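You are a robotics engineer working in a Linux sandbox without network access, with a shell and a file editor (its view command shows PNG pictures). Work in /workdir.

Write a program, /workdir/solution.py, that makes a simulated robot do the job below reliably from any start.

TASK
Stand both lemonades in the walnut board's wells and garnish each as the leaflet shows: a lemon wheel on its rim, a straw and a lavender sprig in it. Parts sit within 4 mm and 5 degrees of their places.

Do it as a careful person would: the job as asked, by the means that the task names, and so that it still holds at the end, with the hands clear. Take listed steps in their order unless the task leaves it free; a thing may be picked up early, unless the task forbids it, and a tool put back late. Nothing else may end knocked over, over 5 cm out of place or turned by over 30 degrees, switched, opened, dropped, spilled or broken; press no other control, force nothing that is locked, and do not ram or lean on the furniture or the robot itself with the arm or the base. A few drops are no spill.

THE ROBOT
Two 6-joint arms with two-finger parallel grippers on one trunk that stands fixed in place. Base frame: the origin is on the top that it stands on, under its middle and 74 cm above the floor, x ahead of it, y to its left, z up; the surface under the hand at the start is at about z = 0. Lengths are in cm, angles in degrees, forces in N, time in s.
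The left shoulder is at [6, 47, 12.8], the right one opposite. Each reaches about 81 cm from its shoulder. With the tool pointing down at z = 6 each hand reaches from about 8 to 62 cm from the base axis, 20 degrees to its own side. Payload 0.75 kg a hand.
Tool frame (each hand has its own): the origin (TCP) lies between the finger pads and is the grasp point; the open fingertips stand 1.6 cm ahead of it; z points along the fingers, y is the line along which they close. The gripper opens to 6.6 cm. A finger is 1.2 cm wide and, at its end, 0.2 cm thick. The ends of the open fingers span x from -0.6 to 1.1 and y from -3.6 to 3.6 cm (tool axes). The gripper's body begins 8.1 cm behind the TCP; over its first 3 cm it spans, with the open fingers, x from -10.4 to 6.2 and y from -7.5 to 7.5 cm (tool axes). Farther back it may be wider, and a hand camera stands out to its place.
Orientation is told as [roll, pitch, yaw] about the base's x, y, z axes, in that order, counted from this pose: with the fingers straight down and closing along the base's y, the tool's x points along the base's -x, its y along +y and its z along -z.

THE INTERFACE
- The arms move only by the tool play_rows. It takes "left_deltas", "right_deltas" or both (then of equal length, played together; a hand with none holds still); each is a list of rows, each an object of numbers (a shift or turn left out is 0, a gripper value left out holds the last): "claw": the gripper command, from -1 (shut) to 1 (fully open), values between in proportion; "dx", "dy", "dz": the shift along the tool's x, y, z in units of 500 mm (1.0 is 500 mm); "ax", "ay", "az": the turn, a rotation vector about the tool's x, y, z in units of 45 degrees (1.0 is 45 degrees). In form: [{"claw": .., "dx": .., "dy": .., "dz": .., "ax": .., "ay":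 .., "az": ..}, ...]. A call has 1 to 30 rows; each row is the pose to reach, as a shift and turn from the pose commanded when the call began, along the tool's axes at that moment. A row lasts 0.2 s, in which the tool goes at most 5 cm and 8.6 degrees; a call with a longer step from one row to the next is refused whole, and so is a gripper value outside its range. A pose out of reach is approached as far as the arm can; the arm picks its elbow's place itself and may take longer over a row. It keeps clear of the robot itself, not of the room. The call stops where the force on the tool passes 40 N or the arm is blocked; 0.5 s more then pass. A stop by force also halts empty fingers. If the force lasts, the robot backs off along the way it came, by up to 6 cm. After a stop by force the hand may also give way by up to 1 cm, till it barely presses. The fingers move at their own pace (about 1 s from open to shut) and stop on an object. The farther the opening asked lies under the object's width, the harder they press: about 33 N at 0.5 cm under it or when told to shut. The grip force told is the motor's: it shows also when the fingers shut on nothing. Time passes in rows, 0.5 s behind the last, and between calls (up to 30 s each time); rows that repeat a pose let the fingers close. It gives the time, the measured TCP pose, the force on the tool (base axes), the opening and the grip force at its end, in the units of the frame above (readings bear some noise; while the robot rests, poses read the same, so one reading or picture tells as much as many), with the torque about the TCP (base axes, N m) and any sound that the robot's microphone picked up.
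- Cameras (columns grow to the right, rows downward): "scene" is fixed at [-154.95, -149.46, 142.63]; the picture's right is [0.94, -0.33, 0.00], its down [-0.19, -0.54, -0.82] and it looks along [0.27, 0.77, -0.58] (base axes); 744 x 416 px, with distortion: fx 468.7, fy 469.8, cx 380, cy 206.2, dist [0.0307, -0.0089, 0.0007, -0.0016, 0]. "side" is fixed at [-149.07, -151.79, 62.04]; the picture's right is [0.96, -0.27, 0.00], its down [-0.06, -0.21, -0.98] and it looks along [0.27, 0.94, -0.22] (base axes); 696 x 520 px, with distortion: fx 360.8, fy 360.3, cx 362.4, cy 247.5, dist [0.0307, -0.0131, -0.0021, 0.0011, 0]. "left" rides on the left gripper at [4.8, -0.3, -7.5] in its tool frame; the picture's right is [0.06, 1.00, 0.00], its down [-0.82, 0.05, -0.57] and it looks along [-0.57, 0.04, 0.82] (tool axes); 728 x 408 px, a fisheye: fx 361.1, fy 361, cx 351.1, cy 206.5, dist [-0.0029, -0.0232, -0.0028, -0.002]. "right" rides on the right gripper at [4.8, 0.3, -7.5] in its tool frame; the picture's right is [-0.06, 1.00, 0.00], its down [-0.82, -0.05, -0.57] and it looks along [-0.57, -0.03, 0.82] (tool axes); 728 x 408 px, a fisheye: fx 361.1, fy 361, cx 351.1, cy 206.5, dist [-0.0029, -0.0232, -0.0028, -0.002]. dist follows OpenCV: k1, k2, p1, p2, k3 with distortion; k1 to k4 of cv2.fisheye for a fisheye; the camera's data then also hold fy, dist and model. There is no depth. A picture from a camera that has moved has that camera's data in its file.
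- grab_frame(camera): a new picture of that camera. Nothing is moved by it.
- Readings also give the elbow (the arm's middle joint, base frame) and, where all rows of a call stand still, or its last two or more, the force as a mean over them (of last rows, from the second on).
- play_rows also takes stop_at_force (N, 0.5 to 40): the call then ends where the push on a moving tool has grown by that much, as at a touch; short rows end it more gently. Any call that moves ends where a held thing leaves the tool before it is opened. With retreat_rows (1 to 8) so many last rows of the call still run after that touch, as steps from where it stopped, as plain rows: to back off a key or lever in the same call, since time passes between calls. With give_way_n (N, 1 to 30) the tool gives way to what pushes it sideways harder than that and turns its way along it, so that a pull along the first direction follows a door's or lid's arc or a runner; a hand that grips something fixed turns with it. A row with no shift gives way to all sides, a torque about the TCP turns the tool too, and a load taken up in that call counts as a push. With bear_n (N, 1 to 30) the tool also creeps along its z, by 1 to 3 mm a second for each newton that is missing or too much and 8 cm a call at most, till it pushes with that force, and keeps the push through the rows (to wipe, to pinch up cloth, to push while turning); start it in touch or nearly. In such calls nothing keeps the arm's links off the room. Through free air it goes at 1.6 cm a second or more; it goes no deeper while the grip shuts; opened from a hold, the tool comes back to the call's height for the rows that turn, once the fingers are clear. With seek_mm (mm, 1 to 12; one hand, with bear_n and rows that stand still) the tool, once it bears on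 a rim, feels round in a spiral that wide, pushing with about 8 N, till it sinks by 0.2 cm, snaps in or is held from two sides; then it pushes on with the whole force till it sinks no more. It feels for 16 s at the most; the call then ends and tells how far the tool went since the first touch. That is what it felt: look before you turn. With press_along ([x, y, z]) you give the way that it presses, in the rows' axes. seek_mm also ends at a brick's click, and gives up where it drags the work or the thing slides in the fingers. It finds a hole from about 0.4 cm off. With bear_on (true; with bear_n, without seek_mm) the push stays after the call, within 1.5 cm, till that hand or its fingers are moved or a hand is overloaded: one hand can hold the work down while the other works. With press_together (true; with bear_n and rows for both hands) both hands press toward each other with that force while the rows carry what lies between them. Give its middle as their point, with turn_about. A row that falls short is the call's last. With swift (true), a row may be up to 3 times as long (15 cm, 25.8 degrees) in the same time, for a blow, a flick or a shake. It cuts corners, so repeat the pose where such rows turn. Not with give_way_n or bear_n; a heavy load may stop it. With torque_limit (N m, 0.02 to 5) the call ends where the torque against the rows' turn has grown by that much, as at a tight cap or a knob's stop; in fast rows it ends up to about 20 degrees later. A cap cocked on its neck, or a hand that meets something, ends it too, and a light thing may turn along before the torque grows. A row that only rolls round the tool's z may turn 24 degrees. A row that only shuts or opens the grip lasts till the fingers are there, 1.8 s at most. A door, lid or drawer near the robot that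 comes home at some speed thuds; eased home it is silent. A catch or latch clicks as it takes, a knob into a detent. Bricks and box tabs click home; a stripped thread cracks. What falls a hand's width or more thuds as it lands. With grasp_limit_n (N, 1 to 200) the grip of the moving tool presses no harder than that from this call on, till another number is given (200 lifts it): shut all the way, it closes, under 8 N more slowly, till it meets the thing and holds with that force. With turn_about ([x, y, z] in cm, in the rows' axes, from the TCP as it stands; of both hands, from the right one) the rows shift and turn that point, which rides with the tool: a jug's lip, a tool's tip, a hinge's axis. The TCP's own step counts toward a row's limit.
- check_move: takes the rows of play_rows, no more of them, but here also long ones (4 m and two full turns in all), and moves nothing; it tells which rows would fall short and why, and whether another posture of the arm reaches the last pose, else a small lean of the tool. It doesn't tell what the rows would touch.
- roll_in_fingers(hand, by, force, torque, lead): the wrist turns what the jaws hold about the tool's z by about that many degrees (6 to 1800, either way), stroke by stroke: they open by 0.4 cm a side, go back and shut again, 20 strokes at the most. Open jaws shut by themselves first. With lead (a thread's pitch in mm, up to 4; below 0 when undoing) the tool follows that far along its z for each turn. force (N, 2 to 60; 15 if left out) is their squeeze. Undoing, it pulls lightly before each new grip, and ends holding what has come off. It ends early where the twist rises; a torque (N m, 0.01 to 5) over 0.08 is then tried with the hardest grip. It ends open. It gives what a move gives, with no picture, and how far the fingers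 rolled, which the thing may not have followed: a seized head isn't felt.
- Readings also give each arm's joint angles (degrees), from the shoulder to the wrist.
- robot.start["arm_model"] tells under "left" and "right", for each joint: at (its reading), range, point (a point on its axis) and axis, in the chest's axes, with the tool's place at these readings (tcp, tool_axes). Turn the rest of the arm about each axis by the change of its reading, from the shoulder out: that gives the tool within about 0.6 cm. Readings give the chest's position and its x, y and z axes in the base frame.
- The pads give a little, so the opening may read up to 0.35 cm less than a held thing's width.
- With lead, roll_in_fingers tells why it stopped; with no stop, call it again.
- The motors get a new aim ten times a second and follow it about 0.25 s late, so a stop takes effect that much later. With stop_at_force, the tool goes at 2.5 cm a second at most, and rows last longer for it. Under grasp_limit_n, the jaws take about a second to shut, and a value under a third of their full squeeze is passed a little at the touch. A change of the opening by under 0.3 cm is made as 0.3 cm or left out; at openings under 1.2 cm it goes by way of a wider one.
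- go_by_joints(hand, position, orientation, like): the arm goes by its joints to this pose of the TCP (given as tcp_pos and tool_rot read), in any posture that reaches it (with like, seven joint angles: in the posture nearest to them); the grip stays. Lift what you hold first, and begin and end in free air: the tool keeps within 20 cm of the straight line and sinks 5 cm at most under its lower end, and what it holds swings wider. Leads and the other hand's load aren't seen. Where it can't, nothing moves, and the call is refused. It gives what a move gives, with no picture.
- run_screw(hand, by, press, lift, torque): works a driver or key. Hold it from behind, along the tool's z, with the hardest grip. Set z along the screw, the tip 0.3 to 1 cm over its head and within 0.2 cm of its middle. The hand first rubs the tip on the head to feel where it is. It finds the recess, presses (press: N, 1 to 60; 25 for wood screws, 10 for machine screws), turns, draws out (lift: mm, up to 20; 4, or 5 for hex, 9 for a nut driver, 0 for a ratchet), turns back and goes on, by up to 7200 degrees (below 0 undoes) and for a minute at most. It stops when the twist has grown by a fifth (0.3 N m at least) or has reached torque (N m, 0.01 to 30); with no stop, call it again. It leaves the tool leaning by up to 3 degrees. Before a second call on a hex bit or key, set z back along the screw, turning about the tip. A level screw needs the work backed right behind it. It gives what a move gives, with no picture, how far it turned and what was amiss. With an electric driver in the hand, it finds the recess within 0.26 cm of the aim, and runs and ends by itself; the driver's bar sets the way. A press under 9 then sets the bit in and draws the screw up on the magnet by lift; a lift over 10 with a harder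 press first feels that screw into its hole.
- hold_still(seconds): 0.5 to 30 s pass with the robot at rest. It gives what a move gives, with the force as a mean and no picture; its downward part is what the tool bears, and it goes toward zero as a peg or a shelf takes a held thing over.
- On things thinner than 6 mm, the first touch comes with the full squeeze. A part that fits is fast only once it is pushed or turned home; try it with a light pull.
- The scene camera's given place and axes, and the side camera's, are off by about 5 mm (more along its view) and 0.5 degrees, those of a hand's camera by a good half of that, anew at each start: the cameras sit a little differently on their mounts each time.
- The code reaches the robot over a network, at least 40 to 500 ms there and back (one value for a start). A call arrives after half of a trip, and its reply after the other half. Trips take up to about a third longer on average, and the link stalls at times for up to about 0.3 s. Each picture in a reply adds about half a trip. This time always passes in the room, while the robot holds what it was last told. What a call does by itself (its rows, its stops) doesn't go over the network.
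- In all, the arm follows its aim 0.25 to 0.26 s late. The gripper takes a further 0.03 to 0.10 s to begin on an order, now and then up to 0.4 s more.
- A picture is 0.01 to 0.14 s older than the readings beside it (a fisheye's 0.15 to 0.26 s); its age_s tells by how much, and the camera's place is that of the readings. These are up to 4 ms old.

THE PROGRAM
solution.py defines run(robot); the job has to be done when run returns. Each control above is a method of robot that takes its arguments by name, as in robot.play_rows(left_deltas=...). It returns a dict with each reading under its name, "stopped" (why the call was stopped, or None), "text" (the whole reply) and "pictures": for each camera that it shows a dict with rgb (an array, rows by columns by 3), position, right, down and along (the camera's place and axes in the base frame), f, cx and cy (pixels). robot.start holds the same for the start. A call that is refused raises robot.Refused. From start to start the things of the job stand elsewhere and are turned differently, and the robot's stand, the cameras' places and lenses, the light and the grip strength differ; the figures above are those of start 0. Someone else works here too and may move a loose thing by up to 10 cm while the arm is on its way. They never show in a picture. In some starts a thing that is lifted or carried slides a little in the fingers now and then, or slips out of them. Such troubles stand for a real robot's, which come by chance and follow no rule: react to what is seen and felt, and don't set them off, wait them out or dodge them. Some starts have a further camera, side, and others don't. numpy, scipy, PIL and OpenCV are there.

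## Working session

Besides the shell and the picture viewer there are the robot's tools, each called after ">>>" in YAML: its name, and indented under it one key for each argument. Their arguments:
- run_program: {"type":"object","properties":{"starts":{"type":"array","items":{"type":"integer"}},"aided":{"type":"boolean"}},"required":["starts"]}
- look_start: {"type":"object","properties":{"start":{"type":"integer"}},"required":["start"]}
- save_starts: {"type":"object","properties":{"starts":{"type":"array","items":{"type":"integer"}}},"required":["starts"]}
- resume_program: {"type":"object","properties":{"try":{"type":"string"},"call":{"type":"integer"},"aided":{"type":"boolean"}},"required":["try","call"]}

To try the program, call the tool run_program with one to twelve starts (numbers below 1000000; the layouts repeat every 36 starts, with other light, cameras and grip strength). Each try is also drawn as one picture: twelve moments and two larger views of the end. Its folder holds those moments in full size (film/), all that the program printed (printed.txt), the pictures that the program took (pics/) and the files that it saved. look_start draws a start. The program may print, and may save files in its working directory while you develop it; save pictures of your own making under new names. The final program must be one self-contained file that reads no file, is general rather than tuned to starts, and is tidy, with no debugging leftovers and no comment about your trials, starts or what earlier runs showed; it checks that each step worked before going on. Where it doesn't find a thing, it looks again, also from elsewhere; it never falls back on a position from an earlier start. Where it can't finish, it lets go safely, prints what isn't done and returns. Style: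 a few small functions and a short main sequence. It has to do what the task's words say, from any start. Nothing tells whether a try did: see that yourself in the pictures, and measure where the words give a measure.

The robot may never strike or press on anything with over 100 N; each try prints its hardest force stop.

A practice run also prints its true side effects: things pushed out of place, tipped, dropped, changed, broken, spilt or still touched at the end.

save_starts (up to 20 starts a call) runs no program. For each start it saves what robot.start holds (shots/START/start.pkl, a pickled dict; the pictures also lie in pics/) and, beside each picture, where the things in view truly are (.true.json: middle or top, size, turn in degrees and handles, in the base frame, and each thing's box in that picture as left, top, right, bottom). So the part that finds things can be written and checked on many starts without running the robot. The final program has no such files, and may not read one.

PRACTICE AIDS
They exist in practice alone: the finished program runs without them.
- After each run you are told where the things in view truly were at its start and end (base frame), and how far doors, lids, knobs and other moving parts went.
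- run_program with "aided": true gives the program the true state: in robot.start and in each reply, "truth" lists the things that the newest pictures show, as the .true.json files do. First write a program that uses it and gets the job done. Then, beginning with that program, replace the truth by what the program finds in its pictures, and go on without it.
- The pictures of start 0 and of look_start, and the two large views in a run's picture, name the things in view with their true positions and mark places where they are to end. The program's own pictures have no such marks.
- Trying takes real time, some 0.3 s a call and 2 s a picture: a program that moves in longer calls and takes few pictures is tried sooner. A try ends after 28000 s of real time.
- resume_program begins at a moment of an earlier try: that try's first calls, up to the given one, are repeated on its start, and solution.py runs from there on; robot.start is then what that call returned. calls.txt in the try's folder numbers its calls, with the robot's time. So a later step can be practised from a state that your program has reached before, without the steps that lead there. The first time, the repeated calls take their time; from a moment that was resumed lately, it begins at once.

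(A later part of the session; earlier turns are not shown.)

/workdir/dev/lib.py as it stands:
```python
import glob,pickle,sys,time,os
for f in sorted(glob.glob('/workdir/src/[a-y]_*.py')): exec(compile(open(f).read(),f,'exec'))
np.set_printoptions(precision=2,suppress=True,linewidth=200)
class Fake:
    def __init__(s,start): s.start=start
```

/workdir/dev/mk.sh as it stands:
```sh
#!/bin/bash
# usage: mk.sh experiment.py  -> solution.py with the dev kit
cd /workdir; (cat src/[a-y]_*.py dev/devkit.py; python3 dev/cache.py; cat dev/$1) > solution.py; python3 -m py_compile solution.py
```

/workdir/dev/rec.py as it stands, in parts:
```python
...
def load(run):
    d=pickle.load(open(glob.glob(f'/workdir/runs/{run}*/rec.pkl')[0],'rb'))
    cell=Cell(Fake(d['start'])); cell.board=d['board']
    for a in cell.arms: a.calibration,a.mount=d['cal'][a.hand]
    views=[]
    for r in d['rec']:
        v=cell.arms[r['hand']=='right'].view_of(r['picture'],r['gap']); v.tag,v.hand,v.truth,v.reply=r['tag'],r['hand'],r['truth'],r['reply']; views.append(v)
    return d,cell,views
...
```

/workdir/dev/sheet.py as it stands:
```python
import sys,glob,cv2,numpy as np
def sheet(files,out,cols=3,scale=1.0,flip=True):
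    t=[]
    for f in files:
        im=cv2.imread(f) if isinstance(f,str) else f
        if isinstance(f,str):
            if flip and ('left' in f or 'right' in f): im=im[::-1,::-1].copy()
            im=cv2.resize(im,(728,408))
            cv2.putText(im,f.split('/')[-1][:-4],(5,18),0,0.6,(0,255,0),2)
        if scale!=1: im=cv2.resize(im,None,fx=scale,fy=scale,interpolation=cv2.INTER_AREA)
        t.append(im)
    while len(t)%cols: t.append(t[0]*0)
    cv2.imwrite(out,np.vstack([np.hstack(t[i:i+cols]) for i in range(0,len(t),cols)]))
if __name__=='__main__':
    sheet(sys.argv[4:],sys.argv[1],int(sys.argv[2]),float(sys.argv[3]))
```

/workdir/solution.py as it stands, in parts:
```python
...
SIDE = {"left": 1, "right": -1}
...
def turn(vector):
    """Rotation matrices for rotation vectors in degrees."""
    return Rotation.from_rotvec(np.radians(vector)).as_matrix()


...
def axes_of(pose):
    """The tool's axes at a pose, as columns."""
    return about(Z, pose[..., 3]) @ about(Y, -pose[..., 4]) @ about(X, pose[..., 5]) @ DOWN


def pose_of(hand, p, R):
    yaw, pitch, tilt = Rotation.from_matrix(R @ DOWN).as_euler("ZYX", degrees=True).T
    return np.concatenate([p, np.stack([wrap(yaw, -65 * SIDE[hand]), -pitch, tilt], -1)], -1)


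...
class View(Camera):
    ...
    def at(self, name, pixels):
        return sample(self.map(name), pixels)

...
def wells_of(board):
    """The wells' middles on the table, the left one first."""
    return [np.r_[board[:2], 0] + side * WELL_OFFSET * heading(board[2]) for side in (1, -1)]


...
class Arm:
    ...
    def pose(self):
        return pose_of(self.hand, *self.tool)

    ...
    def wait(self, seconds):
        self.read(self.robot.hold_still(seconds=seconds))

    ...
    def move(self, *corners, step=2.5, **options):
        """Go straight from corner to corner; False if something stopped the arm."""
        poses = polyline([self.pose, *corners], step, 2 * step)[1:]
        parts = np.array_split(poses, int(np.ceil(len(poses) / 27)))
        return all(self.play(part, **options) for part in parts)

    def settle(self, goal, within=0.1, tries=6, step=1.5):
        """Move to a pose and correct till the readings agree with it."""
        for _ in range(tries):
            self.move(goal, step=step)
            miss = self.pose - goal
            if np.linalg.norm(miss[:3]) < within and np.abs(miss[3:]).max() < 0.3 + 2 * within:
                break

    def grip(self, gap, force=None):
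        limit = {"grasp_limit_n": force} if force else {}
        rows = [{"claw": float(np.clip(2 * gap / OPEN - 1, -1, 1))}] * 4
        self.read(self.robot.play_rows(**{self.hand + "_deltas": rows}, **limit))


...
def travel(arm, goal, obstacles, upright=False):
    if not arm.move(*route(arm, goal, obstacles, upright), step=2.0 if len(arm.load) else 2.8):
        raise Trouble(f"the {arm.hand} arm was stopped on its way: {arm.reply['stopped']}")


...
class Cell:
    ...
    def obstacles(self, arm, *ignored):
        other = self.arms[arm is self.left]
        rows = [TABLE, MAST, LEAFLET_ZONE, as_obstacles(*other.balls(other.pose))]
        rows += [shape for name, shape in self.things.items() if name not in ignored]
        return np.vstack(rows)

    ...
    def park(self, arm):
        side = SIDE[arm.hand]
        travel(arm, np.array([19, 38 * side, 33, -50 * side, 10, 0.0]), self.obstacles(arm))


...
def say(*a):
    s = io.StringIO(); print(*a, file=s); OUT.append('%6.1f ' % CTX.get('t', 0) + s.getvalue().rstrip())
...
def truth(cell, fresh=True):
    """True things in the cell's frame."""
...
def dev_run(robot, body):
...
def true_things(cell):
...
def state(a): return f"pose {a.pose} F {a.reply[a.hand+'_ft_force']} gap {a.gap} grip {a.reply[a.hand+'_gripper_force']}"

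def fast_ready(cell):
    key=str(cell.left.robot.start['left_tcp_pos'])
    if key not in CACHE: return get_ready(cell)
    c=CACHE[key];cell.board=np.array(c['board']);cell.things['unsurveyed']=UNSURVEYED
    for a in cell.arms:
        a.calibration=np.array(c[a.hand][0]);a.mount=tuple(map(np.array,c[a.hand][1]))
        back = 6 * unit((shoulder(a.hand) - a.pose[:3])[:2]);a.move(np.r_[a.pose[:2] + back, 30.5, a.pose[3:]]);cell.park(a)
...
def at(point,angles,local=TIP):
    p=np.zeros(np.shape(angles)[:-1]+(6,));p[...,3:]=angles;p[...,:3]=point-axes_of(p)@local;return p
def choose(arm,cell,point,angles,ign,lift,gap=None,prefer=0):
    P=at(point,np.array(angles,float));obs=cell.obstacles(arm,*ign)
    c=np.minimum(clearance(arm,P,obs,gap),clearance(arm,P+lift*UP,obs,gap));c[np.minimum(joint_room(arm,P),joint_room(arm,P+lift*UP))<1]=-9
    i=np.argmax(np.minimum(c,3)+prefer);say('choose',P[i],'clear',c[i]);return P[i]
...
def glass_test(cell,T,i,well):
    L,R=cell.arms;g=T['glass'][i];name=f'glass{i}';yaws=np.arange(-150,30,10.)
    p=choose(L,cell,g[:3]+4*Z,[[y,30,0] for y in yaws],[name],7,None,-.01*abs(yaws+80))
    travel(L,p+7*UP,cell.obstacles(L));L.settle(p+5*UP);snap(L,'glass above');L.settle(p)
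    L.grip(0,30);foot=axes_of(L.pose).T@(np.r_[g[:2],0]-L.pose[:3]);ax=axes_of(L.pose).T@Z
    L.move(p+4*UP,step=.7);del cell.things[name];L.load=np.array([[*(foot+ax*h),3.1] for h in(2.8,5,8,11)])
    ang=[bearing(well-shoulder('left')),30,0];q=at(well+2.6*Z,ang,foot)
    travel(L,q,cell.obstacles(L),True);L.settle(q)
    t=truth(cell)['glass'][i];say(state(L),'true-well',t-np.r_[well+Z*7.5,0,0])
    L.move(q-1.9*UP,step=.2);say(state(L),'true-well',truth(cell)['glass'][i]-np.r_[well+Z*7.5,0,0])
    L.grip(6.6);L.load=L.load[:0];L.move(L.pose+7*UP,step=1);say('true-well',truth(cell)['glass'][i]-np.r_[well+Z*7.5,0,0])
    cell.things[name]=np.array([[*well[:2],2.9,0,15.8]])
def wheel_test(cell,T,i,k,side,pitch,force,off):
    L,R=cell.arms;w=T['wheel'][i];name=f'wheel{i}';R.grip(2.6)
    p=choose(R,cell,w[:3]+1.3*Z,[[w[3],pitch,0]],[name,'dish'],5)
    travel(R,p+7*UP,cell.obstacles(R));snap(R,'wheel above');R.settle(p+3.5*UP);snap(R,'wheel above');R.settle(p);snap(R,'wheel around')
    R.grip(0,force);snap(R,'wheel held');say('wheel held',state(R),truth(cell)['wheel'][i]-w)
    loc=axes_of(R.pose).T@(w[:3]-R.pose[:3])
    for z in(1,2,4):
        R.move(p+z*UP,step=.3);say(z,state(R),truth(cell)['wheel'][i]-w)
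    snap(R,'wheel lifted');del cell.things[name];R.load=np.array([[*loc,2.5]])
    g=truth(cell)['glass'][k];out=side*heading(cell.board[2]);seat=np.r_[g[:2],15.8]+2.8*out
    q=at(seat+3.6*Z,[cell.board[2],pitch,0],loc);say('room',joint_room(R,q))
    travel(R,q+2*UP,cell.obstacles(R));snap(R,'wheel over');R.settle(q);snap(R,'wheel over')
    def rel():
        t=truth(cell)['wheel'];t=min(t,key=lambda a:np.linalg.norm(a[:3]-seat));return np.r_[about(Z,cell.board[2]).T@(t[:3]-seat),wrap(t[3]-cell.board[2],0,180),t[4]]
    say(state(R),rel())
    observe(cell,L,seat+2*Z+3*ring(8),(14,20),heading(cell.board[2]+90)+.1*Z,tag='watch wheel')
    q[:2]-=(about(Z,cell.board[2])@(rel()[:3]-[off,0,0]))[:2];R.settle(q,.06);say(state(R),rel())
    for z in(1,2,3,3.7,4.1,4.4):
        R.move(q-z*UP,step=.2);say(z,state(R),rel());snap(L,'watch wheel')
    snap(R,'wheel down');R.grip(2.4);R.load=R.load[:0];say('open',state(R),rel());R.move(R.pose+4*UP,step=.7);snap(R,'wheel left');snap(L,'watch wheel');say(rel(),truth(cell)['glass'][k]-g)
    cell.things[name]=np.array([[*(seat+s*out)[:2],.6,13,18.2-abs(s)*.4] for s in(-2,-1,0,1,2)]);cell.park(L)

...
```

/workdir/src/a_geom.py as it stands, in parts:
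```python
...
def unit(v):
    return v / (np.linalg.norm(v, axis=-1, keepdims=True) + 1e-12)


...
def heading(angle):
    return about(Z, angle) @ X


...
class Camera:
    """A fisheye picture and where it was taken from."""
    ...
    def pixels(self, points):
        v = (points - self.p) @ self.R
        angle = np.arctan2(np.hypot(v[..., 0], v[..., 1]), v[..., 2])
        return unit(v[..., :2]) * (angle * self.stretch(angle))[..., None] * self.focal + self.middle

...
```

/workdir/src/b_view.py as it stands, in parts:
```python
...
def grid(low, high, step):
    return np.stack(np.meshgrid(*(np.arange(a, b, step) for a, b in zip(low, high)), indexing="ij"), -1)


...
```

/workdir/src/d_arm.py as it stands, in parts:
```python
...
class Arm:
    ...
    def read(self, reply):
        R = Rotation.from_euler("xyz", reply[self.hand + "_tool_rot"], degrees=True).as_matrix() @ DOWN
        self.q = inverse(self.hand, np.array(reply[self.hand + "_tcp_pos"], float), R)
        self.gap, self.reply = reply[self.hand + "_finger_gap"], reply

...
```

```bash
cd /workdir; cut -c1-200 runs/012_start3/out.txt
```

```text
  46.0 choose [  5.02  10.45  12.71 -80.    30.     0.  ] clear 4.022835445404053
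  75.4 pose [ 17.55  -1.05  15.17 -76.57  30.25  -0.22] F [0.2, 0.4, -4.0] gap 5.52 grip 22.0 true-well [  0.21  -0.01   2.5  -65.3    1.  ]
  79.0 pose [ 17.59  -1.03  13.45 -76.82  30.32  -0.08] F [0.4, -1.4, -2.9] gap 5.52 grip 22.4 true-well [  0.21   0.09   0.8  -65.3    1.  ]
  83.5 true-well [  0.11   0.09   0.8  -64.3    0.  ]
  83.5 choose [  7.23  26.74  12.71 -40.    30.     0.  ] clear 3.032851982116699
 113.0 pose [ 17.92  10.76  15.24 -71.76  29.64   0.14] F [-1.4, 2.4, -5.5] gap 5.55 grip 21.9 true-well [  -0.02   -0.19    2.   -105.3     2.  ]
 116.4 pose [ 18.18   9.96  14.83 -71.14  32.6   -0.13] F [0.7, -1.4, 8.9] gap 5.55 grip 21.9 true-well [   0.08   -0.79    1.7  -104.3     1.  ]
 121.0 true-well [ 7.04  9.37 -4.8  20.7  89.  ]
 127.0 choose [ 34.94 -28.51  19.87  65.    55.     0.  ] clear 3.5295783996582033
 140.0 straw held pose [ 34.95 -28.48  19.92  65.08  55.18  -0.29] F [-1.3, -0.5, -0.4] gap 0.68 grip 19.3 [ 0.2 -0.1  0.   0.   1. ]
 144.6 pose [ 34.94 -28.56  27.9   65.52  54.85  -0.58] F [0.7, -0.2, -0.8] gap 0.68 grip 19.8 [ 0.2 -0.2  8.   0.   0. ]
 144.6 place [ 25.46  20.04  36.82 -25.    55.     0.  ] -9.0
 153.0 !! 80 play_rows {'right hand out of reach, approached as far as the arm can': 'row 6 (row 6: the arm is stretched; short by 1.1 cm and 3.0 degrees)'}
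 199.7 !! 100 play_rows {'right hand out of reach, approached as far as the arm can': 'row 9 (row 9: the arm is stretched; short by 0.4 cm and 0.0 degrees)'}
 219.8 low pose [ 24.51   4.32  18.46 -26.83  54.89   1.97] F [1.4, 1.6, -0.1] gap 0.71 grip 12.2 [  -1.18  -15.45    1.7  -158.3     2.  ]
 265.6 !! 114 play_rows {'right hand out of reach, approached as far as the arm can': 'row 23 (row 23: the arm is stretched; short by 0.6 cm and 1.0 degrees)'}
 287.8 !! 119 play_rows {'right hand out of reach, approached as far as the arm can': 'row 1 (row 1: the arm is stretched; short by 1.4 cm and 2.0 degrees)'}
 340.0 hover pose [ 24.51   4.32  17.82 -25.71  55.13   0.44] F [-0.9, 0.7, -3.2] gap 0.71 grip 12.3 [  -1.18  -15.45    1.1  -159.3     1.  ]
 349.3 released [  -1.28  -15.25    0.   -159.3     0.  ] [  -1.28  -15.35    0.   -159.3     0.  ]
 386.0 !! 148 play_rows {'right hand out of reach, approached as far as the arm can': 'row 1 (row 1: the arm is stretched; short by 0.7 cm and 1.0 degrees)'}
 466.7 !! 164 play_rows {'right hand out of reach, approached as far as the arm can': 'row 3 (row 3: the arm is stretched; short by 0.3 cm and 0.0 degrees)'}
 472.0 tilted 1 pose [ 24.78   4.2   17.09 -23.35  54.76  -1.89] F [-0.7, 0.4, -0.9] gap 0.68 grip 14.6 [  -1.48  -15.55    0.1  -158.3     2.  ]
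 478.1 released [   6.01  -18.28   -4.6  -137.3    59.  ] [   6.01  -18.28   -4.6  -137.3    59.  ]
 488.6 left [   6.01  -18.28   -4.6  -137.3    59.  ]
 501.6 choose [ 33.07 -23.2   19.87  65.    55.     0.  ] clear 7.4437634468078615
 518.5 straw held pose [ 33.04 -23.12  19.98  64.98  55.02  -0.07] F [0.3, -0.8, -0.6] gap 0.68 grip 19.0 [ 0.1 -0.   0.   0.   1. ]
 523.1 pose [ 33.09 -23.3   27.81  65.25  55.17  -0.25] F [0.1, 0.1, -0.1] gap 0.68 grip 19.0 [ 0.1 -0.2  7.9  0.   0. ]
 523.1 place [18.17 -2.08 36.88 65.   55.    0.  ] 1.0
 571.0 low pose [18.13 -2.05 21.8  64.55 54.86  0.48] F [-0.4, -0.3, -1.1] gap 0.68 grip 19.5 [ -0.3   -0.25   2.3  -70.3    1.  ]
 576.1 hover pose [18.14 -2.07 21.56 65.31 54.98 -0.21] F [-0.2, 0.0, -1.0] gap 0.68 grip 19.2 [ -0.2   -0.25   2.   -70.3    0.  ]
 585.5 released [  0.2   -0.25   2.   -70.3    2.  ] [  0.2   -0.15   2.   -70.3    2.  ]
 595.9 left [ -1.99   0.96   1.8  -73.3   12.  ]
 607.7 lean dir -69.74490565582849 [ 31.21  18.83  11.2  -79.3   24.  ]
 607.7 choose [ 32.97  15.68  20.54 -99.87  35.74 -20.85] clear 2.317683744430542
 631.4 sprig held pose [ 32.84  15.83  20.37 -99.94  35.56 -21.1 ] F [1.0, -0.9, -0.3] gap 1.12 grip 2.0 [ 0.  0.  0.  0. -1.]
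 636.4 pose [ 33.98  12.87  27.84 -99.47  35.53 -21.15] F [-1.8, 1.7, -1.2] gap 1.12 grip 2.5 [ 1.18 -3.01  7.5   1.    0.  ]
 636.4 place [ 16.27  -0.64  38.75 -65.    55.     0.  ] -2.6315371990203857
 680.3 low pose [ 16.33  -0.72  23.87 -63.98  55.29  -0.88] F [-0.6, 0.7, -0.5] gap 1.12 grip 2.3 [ -0.1   -0.24   2.5  -27.3    1.  ]
 690.8 hover pose [ 16.37  -0.71  23.48 -64.42  55.24  -0.18] F [1.3, -0.1, -0.5] gap 1.12 grip 2.4 [ -0.    -0.24   2.2  -27.3    1.  ]
 700.1 released [ -0.    -0.24   2.1  -27.3    1.  ] [ -0.    -0.24   2.1  -27.3    1.  ]
 715.5 tilted 1 pose [ 15.95  -0.76  23.56 -65.28  55.81   0.56] F [-0.3, -0.7, -0.1] gap 1.08 grip 4.1 [ -0.3   -0.44   2.1  -27.3    2.  ]
 721.7 released [ -0.5    0.56   1.9  -27.3    7.  ] [ -0.5    0.56   1.9  -27.3    7.  ]
 732.1 left [ -0.5    0.56   1.9  -27.3    7.  ]
 741.6 lean dir -60.82506187216618 [ 15.89  32.71  11.2  -92.3   24.  ]
 741.6 choose [ 17.57  29.81  20.63 -63.62  31.04  -1.98] clear 8.444494438171386
 753.6 sprig held pose [ 17.53  29.83  20.73 -64.08  31.18  -1.65] F [-0.5, 0.5, -0.2] gap 0.96 grip 5.5 [0. 0. 0. 0. 0.]
 758.3 pose [ 19.04  26.92  27.7  -63.14  31.1   -2.31] F [-0.1, -0.5, -1.2] gap 0.96 grip 5.0 [ 1.39 -2.81  7.    0.    1.  ]
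 758.3 place [23.61 19.95 39.05  5.   55.    0.  ] -2.782766170501709
 807.8 low pose [23.58 19.9  24.09  4.81 54.93 -0.13] F [0.8, -0.7, 0.3] gap 0.96 grip 4.1 [ -0.9   -0.34   2.8  -20.3    6.  ]
 818.2 hover pose [23.73 20.04 23.24  5.64 55.1  -0.36] F [0.5, -1.9, 0.5] gap 0.96 grip 3.9 [ -0.8   -0.24   2.   -19.3    6.  ]
 827.8 released [ -3.31  -2.62  -7.8  -15.3   72.  ] [ -3.31  -2.62  -7.8  -15.3   72.  ]
 838.2 left [ -3.31  -2.62  -7.8  -15.3   72.  ]
 850.8 real 1013 s
```

```bash
cd /workdir; cat > /tmp/leaf2.py <<'E'
exec(open('dev/lib.py').read())
d=pickle.load(open('runs/012_start3/rec.pkl','rb'))
ims=[r['picture']['rgb'][::-1,::-1,::-1] for r in d['rec'] if r['tag']=='leaflet'][:4]
print(len(ims))
exec(open('dev/sheet.py').read().split('if __name__')[0])
sheet([i.copy() for i in ims],'/tmp/s.png',2)
E
python3 /tmp/leaf2.py
```

```text
4
```

View /tmp/s.png

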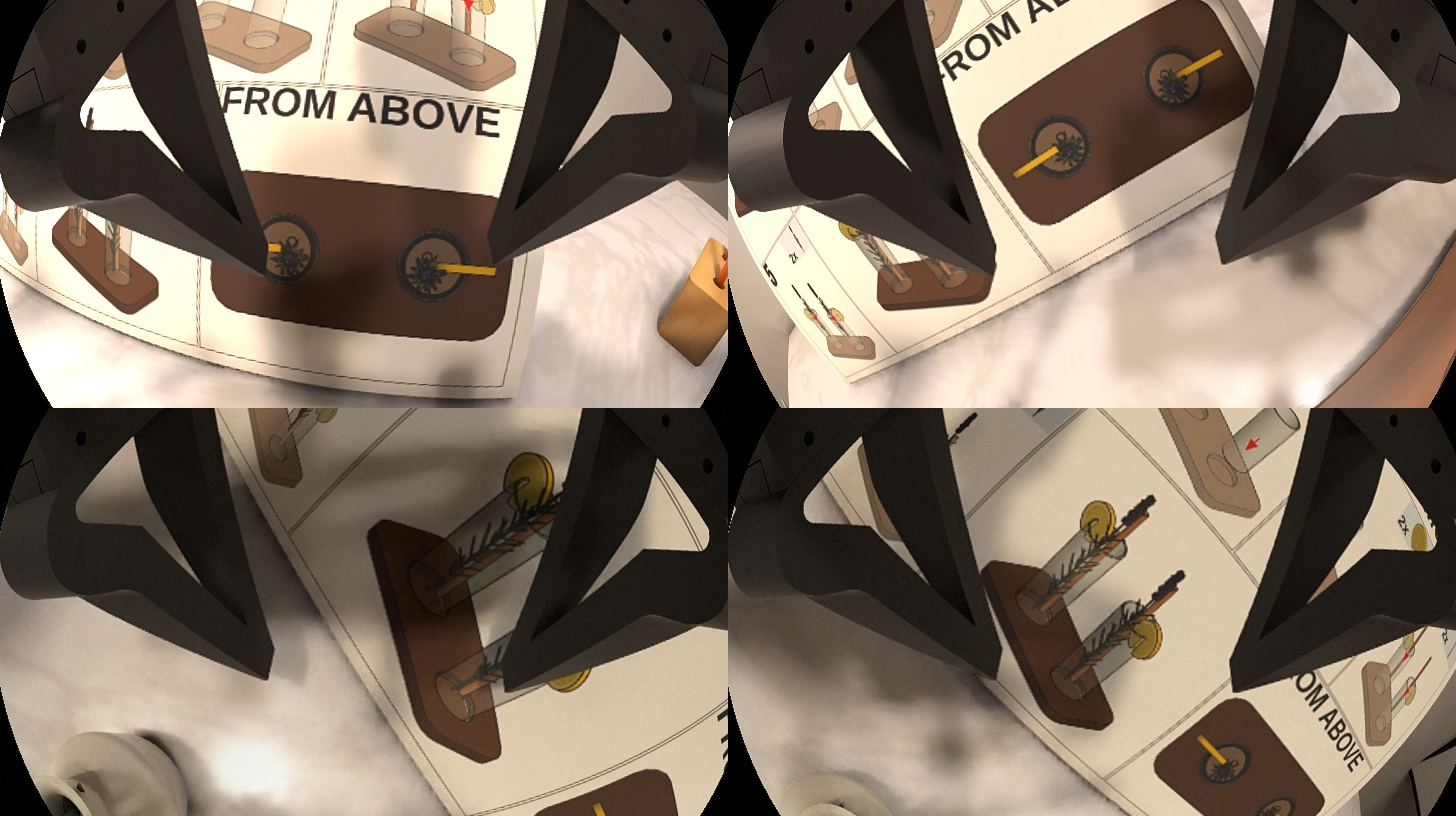

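```bash
cd /workdir; cat > /tmp/leaf3.py <<'E'
exec(open('dev/lib.py').read())
d=pickle.load(open('runs/012_start3/rec.pkl','rb'))
R_=[r for r in d['rec'] if r['tag']=='leaflet']
out=[]
for r,corn in ((R_[0],None),(R_[1],None)):
    p,R=r['tool'];cam=Camera(r['picture'],p+R@r['mount'][0],R@r['mount'][1])
    a,G,s=d['gauge'];t=[t for t in d['start']['truth'] if t['name']=='leaflet'][0];c=G@t['centre']+s;yaw=t['yaw']+a
    right=heading(yaw);back=heading(yaw+90);up=unit(19.3*back+26.5*Z)
    g=grid((6,6),(16,22),1/90)
    P=c-g[...,:1]*up+g[...,1:]*right
    px=cam.pixels(P).astype(np.float32)
    im=cv2.remap(r['picture']['rgb'][...,::-1],px[...,0],px[...,1],cv2.INTER_CUBIC)
    out.append((255*np.clip(im/255*1.6,0,1)**.75).astype(np.uint8))
cv2.imwrite('/tmp/s.png',np.vstack(out));np.save('/tmp/leaf.npy',out)
E
python3 /tmp/leaf3.py && echo ok
```

```text
ok
```

View /tmp/s.png

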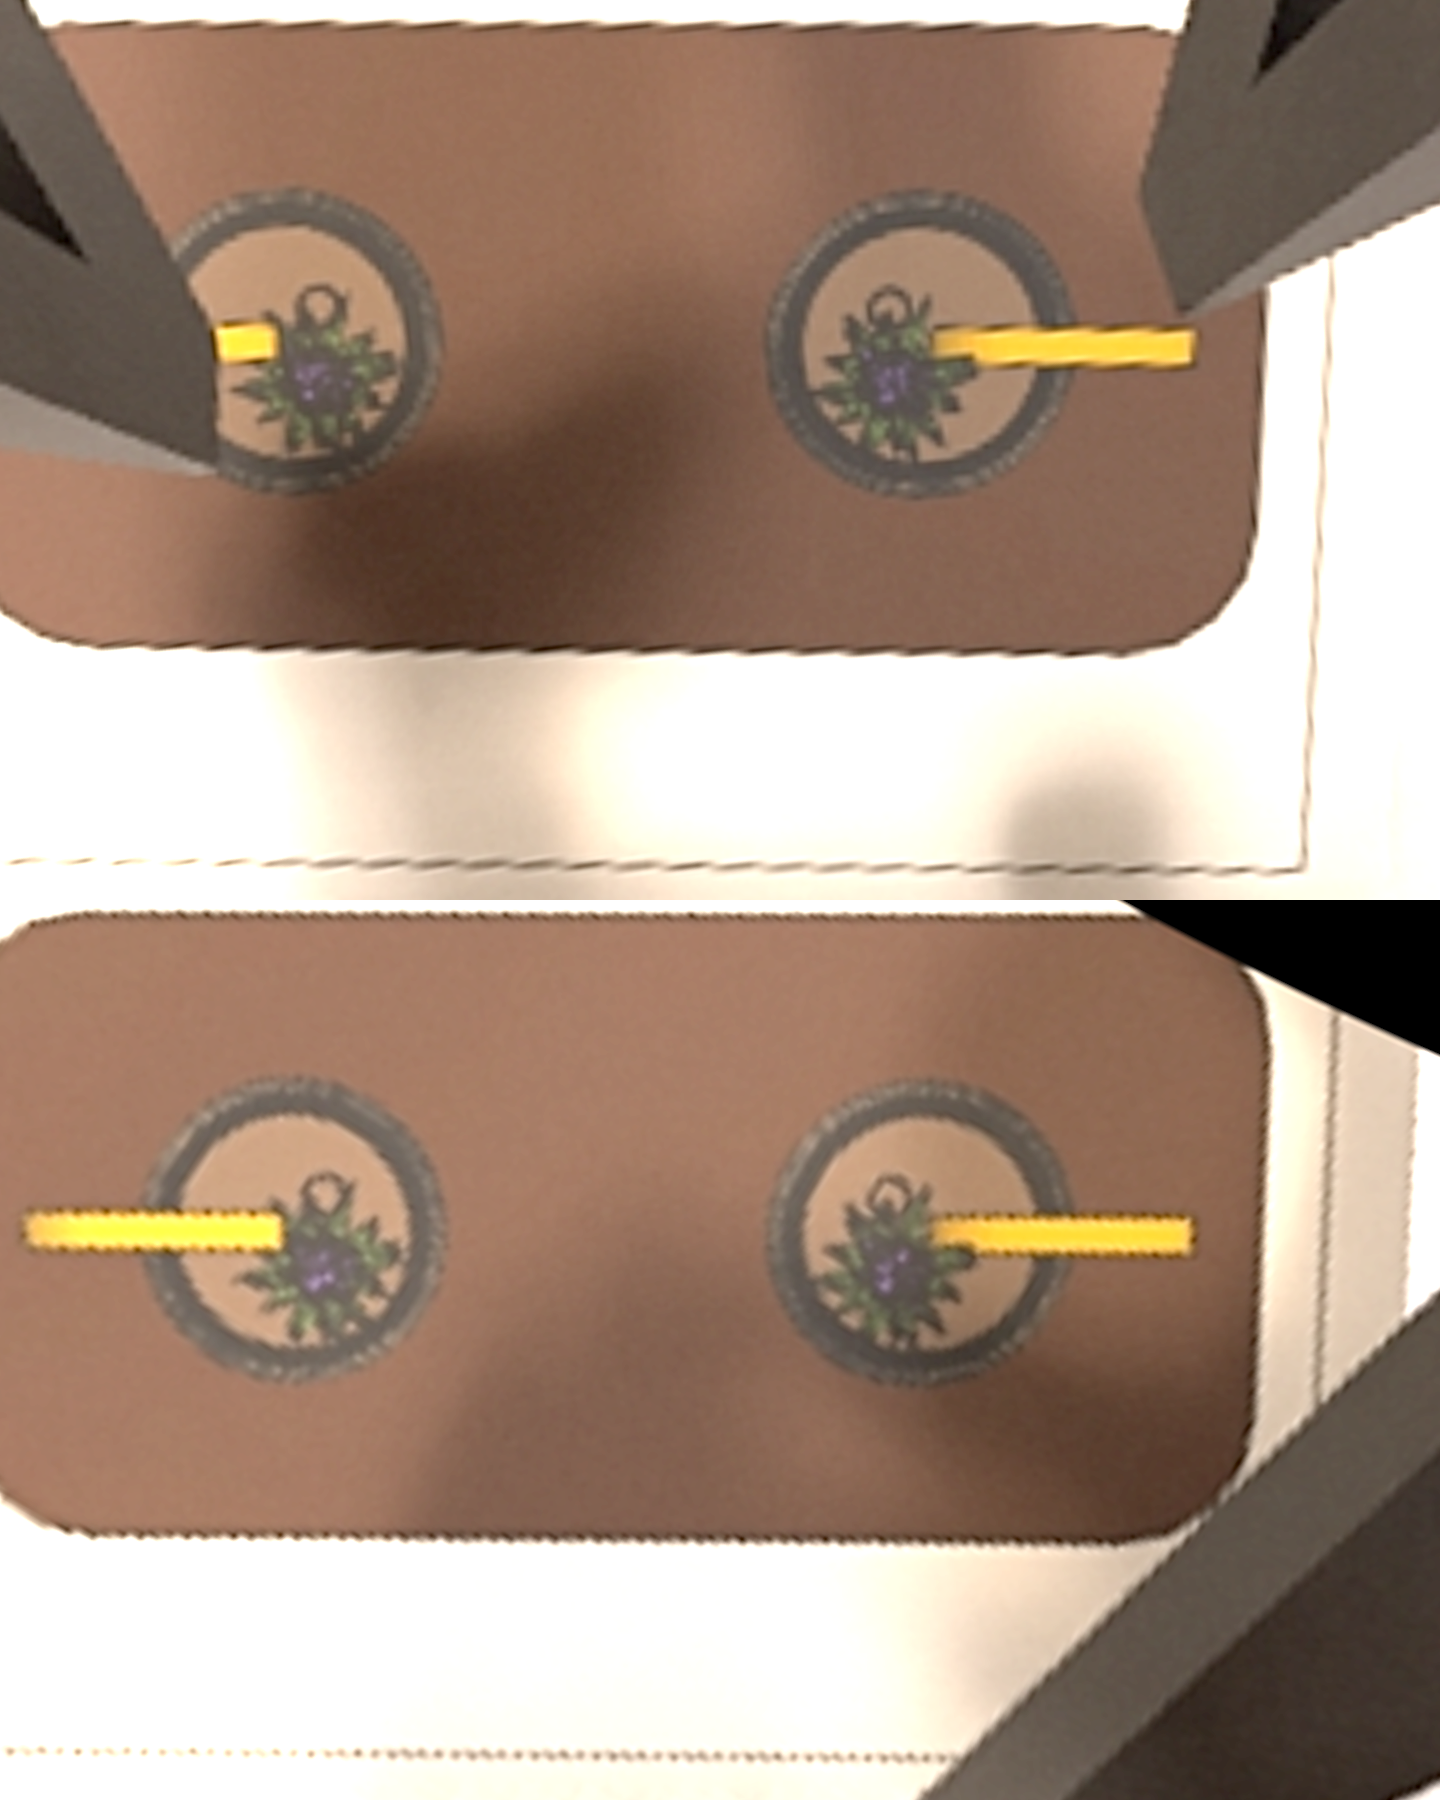

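```bash
cd /workdir; python3 - <<'E'
s=open('runs/010_start3/solution.py').read()
s=s[:s.index('def wheel_test')]
s=s.replace("""    L.grip(6.6);L.load=L.load[:0];L.move(L.pose+7*UP,step=1)""","""    assert truth(cell)['glass'][i][2]<8.5
    L.grip(6.6);L.load=L.load[:0];L.move(L.pose+7*UP,step=1)""")
s+='''
def stick_test(cell,arm,kind,i,k,height,force,place,trials,floor):
    T=truth(cell);s=T[kind][i];name=f'{kind}{i}';length={'straw':20,'sprig':23}[kind];other=cell.arms[arm is cell.left];arm.grip(3.5)
    d=Z
    if kind=='sprig':
        v=min(T['vase'],key=lambda v:np.linalg.norm(v[:2]-s[:2]));h=unit(np.r_[s[:2]-v[:2],0]);d=np.cos(np.radians(s[4]))*Z+np.sin(np.radians(s[4]))*h
    def swing(d): return turn(unit(np.cross(Z,d))*np.degrees(np.arccos(min(1,d[2]))))
    foot=s[:3]-length/2*d;S=swing(d)
    yaws=np.arange(-90,91,10.)-65*SIDE[arm.hand]
    ang=[pose_of(arm.hand,Z,S@axes_of(np.array([0,0,0,y,55,0.])))[3:] for y in yaws]
    p=choose(arm,cell,foot+height*d,ang,[name],8,None,-.01*abs(yaws+65*SIDE[arm.hand]));back=np.r_[-axes_of(p)[:,2],0,0,0]
    travel(arm,p+6*back,cell.obstacles(arm));arm.settle(p+3*back);arm.settle(p)
    arm.grip(0,force);say(kind,'held',state(arm),truth(cell)[kind][i]-s)
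    loc=axes_of(arm.pose).T@(foot-arm.pose[:3]);ax=axes_of(arm.pose).T@d
    arm.move(p+8*np.r_[d,0,0,0],step=.5)
    del cell.things[name];arm.load=np.array([[*(loc+ax*h),.7] for h in np.arange(0.7,length,1.5)])
    g=truth(cell)['glass'][k];tgt=np.r_[g[:2],17.5]+place;obs=cell.obstacles(arm);yaw=-65*SIDE[arm.hand]
    q=at(tgt,np.array([yaw,55,0.]),loc);travel(arm,q,obs);arm.settle(q)
    def rel(): return truth(cell)[kind][i]-np.r_[tgt[:2],length/2+floor,0,0]
    q=q-14.6*UP;arm.move(q,step=.6);arm.settle(q,.06);r=rel();say('low',state(arm),r)
    q=q-np.r_[r[:3],0,0,0];arm.load=arm.load[:0];base=np.r_[tgt[:2],floor];R0=axes_of(q);F=R0@[[0,0],[0,1],[1,0]];F[2]=0;F=unit(F.T)
    def short(r): return 'along %5.2f across %5.2f z %5.2f tilt %d'%(*(F@r[:3]),r[2],r[4])
    for hover,f,gap in trials:
        arm.settle(q+max(hover,.5)*UP,.08,step=.3);arm.settle(q+hover*UP,.05,2,step=.1)
        if f!=force: arm.grip(0,f)
        r0=rel();force_read=arm.reply[arm.hand+'_gripper_force'];arm.grip(gap);arm.wait(1.5);r1=rel();arm.grip(4.5);arm.wait(2);r=rel()
        say(kind,hover,f,force_read,gap,'|',short(r0),'|',short(r1),'|',short(r))
        d=unit(r[:3]+length/2*Z) if r[4]>1 else Z
        if r[4]>1:
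            d=np.cos(np.radians(r[4]))*Z+np.sin(np.radians(r[4]))*unit(r[:3]*[1,1,0])
        centre=base+length/2*Z+r[:3];D=swing(d);q2=pose_of(arm.hand,centre+D@(q[:3]-base-length/2*Z),D@R0)
        if r[4]>1:
            arm.grip(6.6);arm.move(q+8*np.r_[-R0[:,2],0,0,0]);arm.move(q2+6*np.r_[-axes_of(q2)[:,2],0,0,0])
        arm.settle(q2);arm.grip(0,force)
        if arm.gap<.4: say('lost');break
        arm.move(q2+.8*UP,q+.8*UP,step=.4)
    arm.settle(q+.3*UP,.05);arm.grip(3);arm.move(arm.pose+5*np.r_[-axes_of(q)[:,2],0,0,0],step=.7);arm.wait(2);say('left',rel())
    cell.things[name]=np.array([[*g[:2],3,15,length+2]]);cell.park(arm)
def body(cell):
    fast_ready(cell);L,R=cell.arms
    T=true_things(cell);W=wells_of(cell.board);n=heading(cell.board[2]-90);inward=heading(cell.board[2])
    glass_test(cell,T,0,W[1]);cell.park(L)
    V=[(.3,15,2.2),(.3,3,2.2),(.1,3,2.2),(.8,3,2.2),(-.1,3,2.2),(.3,15,1.3),(.3,3,1.3),(.1,15,2.2)]
    stick_test(cell,R,'straw',0,0,18.3,15,.85*n+.6*inward,V*2,2.0)
    V=[(.3,3,2.4),(.1,3,2.4),(.8,3,2.4),(-.1,3,2.4),(.3,3,1.6)]
    stick_test(cell,L,'sprig',0,0,21.8,3,-.85*n+.6*inward,V*2,2.05)
def run(robot): dev_run(robot,body)
'''
open('solution.py','w').write(s)
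E
python3 -m py_compile solution.py
```

```text
(no output)
```

>>> run_program:
  starts: [3]
  aided: true

```text
start 3: the program ran to its end; ended at 1185 s after 674 calls; force stops 0; side effects: none; picture: runs/013_start3/film.png
truly, at the start (base frame, cm): walnut serving board middle [18.0, 4.5, 0.9], turned -93.0 degrees; slim lemonade glass middle [5.2, 10.1, 7.5], turned -68.0 degrees; slit lemon wheel middle [20.1, -21.1, 3.2], turned 9.0 degrees; copper straw middle [33.7, -22.4, 10.6], turned -70.0 degrees; cut lavender sprig middle [29.3, 18.6, 11.2], turned -89.0 degrees; slim lemonade glass middle [7.5, 26.5, 7.5], turned -72.0 degrees; slit lemon wheel middle [21.0, -26.6, 3.2], turned 9.0 degrees; copper straw middle [35.6, -27.7, 10.6], turned -70.0 degrees; cut lavender sprig middle [15.7, 32.7, 11.2], turned -91.0 degrees; leaflet middle [48.0, 12.8, 13.3], turned -103.0 degrees; white bud vase middle [28.6, 21.1, 3.5], turned -88.0 degrees; steel garnish dish middle [23.8, -23.3, 1.8], turned -81.0 degrees; bamboo straw holder middle [34.6, -25.0, 2.5], turned -70.0 degrees; white bud vase middle [14.6, 35.0, 3.5], turned -89.0 degrees
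truly, at the end (base frame, cm): walnut serving board middle [18.0, 4.5, 0.9], turned -93.0 degrees; slim lemonade glass middle [17.9, -1.5, 8.3], turned -65.0 degrees; slit lemon wheel middle [20.1, -21.1, 3.2], turned 9.0 degrees; copper straw middle [19.0, -0.8, 12.0], turned -131.0 degrees; cut lavender sprig middle [19.1, 0.0, 13.3], turned -85.0 degrees; slim lemonade glass middle [7.5, 26.5, 7.5], turned -72.0 degrees; slit lemon wheel middle [21.0, -26.6, 3.2], turned 9.0 degrees; copper straw middle [35.6, -27.7, 10.6], turned -70.0 degrees; cut lavender sprig middle [15.9, 32.7, 11.2], turned -92.0 degrees; white bud vase middle [14.6, 35.0, 3.5], turned -89.0 degrees; steel garnish dish middle [23.8, -23.3, 1.8], turned -81.0 degrees; white bud vase middle [28.6, 21.1, 3.5], turned -88.0 degrees; bamboo straw holder middle [34.6, -25.0, 2.5], turned -70.0 degrees
```

```bash
cd /workdir; cut -c1-200 runs/013_start3/out.txt
```

```text
   9.8 choose [  5.02  10.45  12.71 -80.    30.     0.  ] clear 4.022835445404053
  34.5 pose [ 17.55  -1.21  15.3  -76.62  29.94   0.06] F [-0.2, 0.2, -4.5] gap 5.52 grip 21.6 true-well [  0.21   0.09   2.4  -64.3    1.  ]
  38.0 pose [ 17.53  -1.22  13.66 -76.76  30.03   0.  ] F [0.2, 2.3, -0.2] gap 5.52 grip 22.0 true-well [  0.21  -0.01   0.8  -65.3    1.  ]
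  42.9 true-well [  0.21  -0.01   0.8  -65.3    0.  ]
  49.7 choose [ 32.62 -22.42  19.87  -5.    55.     0.  ] clear 3.000309181213379
  62.2 straw held pose [ 32.53 -22.47  19.87  -5.51  54.98   0.22] F [0.0, 0.7, -0.5] gap 0.68 grip 19.7 [0.  0.1 0.  0.  0. ]
  91.7 low pose [18.21 -1.72 22.37 65.03 55.47 -0.23] F [0.2, -0.1, 0.4] gap 0.65 grip 19.4 [-0.18 -0.25  1.   -4.3   0.  ]
 113.8 straw 0.3 15 19.9 2.2 | along -0.05 across -0.26 z  0.00 tilt 0 | along -1.37 across  1.66 z -0.20 tilt 13 | along -1.16 across  1.43 z -0.30 tilt 16
 169.1 straw 0.3 3 17.3 2.2 | along -0.31 across  0.06 z  0.20 tilt 2 | along  0.74 across  0.65 z -0.10 tilt 9 | along  0.74 across  0.65 z -0.10 tilt 9
 216.0 straw 0.1 3 17.2 2.2 | along -0.18 across -0.22 z  0.10 tilt 2 | along -2.31 across  0.35 z -0.10 tilt 11 | along -2.31 across  0.35 z -0.10 tilt 11
 264.1 straw 0.8 3 17.2 2.2 | along -0.18 across -0.22 z  0.50 tilt 1 | along -0.40 across -0.21 z  0.00 tilt 0 | along -0.40 across -0.21 z  0.00 tilt 0
 295.6 straw -0.1 3 17.3 2.2 | along  0.09 across -0.09 z  0.10 tilt 0 | along  0.05 across  0.00 z  0.00 tilt 0 | along  0.05 across  0.00 z  0.00 tilt 0
 330.6 straw 0.3 15 17.1 1.3 | along  0.22 across -0.14 z  0.50 tilt 1 | along  0.31 across -0.10 z  0.00 tilt 0 | along  0.31 across -0.10 z  0.00 tilt 0
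 362.0 straw 0.3 3 17.7 1.3 | along -0.08 across  0.05 z  0.30 tilt 0 | along -0.08 across  0.05 z  0.10 tilt 0 | along -0.08 across  0.05 z  0.10 tilt 0
 397.2 straw 0.1 15 17.9 2.2 | along  0.14 across  0.04 z  0.10 tilt 0 | along  0.23 across  0.08 z  0.00 tilt 0 | along  0.23 across  0.08 z  0.00 tilt 0
 428.9 straw 0.3 15 11.9 2.2 | along  0.05 across  0.00 z  0.00 tilt 1 | along  0.90 across  0.06 z  0.00 tilt 4 | along  0.90 across  0.06 z  0.00 tilt 4
 472.4 straw 0.3 3 17.6 2.2 | along  0.18 across -0.05 z  0.60 tilt 0 | along  0.27 across -0.01 z  0.00 tilt 0 | along  0.27 across -0.01 z  0.00 tilt 0
 504.1 straw 0.1 3 17.2 2.2 | along  0.08 across -0.31 z  0.10 tilt 0 | along  0.08 across -0.31 z  0.00 tilt 0 | along  0.08 across -0.31 z  0.00 tilt 0
 535.0 straw 0.8 3 17.8 2.2 | along  0.18 across -0.05 z  0.80 tilt 0 | along  0.18 across -0.05 z  0.00 tilt 0 | along  0.18 across -0.05 z  0.00 tilt 0
 567.8 straw -0.1 3 17.7 2.2 | along  0.13 across -0.18 z  0.00 tilt 0 | along  0.13 across -0.18 z  0.00 tilt 0 | along  0.13 across -0.18 z  0.00 tilt 0
 598.8 straw 0.3 15 17.7 1.3 | along -0.04 across -0.04 z  0.30 tilt 0 | along -0.08 across  0.05 z  0.00 tilt 0 | along -0.08 across  0.05 z  0.00 tilt 0
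 634.6 straw 0.3 3 17.8 1.3 | along  0.05 across  0.00 z  0.40 tilt 0 | along  0.05 across  0.00 z  0.00 tilt 0 | along  0.05 across  0.00 z  0.00 tilt 0
 664.8 straw 0.1 15 17.2 2.2 | along  0.27 across -0.01 z  0.40 tilt 0 | along  0.36 across  0.04 z  0.00 tilt 0 | along  0.36 across  0.04 z  0.00 tilt 0
 693.5 left [   0.22    0.14    0.   -131.3     0.  ]
 699.8 choose [ 30.06  14.94  21.88 -68.13  32.21   4.44] clear 9.61825122833252
 720.4 sprig held pose [ 30.02  14.99  21.86 -68.66  32.09   4.74] F [0.3, 0.8, -0.2] gap 0.93 grip 4.4 [0. 0. 0. 0. 0.]
 751.3 low pose [ 16.69  -0.01  25.79 -64.94  55.3   -0.19] F [1.1, -0.6, -0.5] gap 0.93 grip 4.3 [  0.22  -0.04   1.05 -88.3    1.  ]
 774.4 sprig 0.3 3 3.5 2.4 | along -0.18 across -0.01 z  0.15 tilt 1 | along  2.43 across  1.30 z -0.45 tilt 16 | along  2.43 across  1.30 z -0.45 tilt 16
 820.9 sprig 0.1 3 2.9 2.4 | along  0.05 across -0.00 z -0.05 tilt 1 | along -1.17 across  0.46 z -0.15 tilt 7 | along -1.17 across  0.46 z -0.15 tilt 7
 858.2 sprig 0.8 3 3.9 2.4 | along -0.04 across -0.18 z  0.95 tilt 1 | along  0.22 across  2.24 z -0.35 tilt 13 | along  0.22 across  2.24 z -0.35 tilt 13
 900.5 sprig -0.1 3 2.9 2.4 | along  0.05 across -0.00 z -0.05 tilt 1 | along -1.21 across  0.37 z -0.15 tilt 8 | along -1.21 across  0.37 z -0.15 tilt 8
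 937.1 sprig 0.3 3 4.2 1.6 | along  0.09 across -0.14 z  0.35 tilt 1 | along  2.57 across  1.13 z -0.45 tilt 15 | along  2.57 across  1.13 z -0.45 tilt 15
 985.7 sprig 0.3 3 2.4 2.4 | along  0.09 across -0.14 z  0.25 tilt 1 | along  0.09 across -0.14 z  0.05 tilt 1 | along  0.09 across -0.14 z  0.05 tilt 1
1018.3 sprig 0.1 3 4.2 2.4 | along  0.05 across -0.23 z -0.05 tilt 1 | along -1.26 across  0.28 z -0.15 tilt 7 | along -1.13 across  0.78 z -0.15 tilt 8
1059.1 sprig 0.8 3 3.0 2.4 | along  0.05 across -0.23 z  1.05 tilt 1 | along -0.05 across  2.14 z -0.35 tilt 13 | along  0.09 across  2.19 z -0.35 tilt 13
1111.3 sprig -0.1 3 4.5 2.4 | along  0.14 across -0.05 z -0.05 tilt 1 | along -1.21 across  0.37 z -0.15 tilt 8 | along -1.21 across  0.37 z -0.15 tilt 8
1146.5 sprig 0.3 3 2.6 1.6 | along -0.13 across -0.14 z  0.05 tilt 1 | along -1.25 across  0.06 z -0.15 tilt 7 | along -1.18 across  0.91 z -0.15 tilt 8
1164.5 lost
1181.2 left [  2.02   0.85  -0.25 -85.3   12.  ]
1185.3 real 1128 s
```

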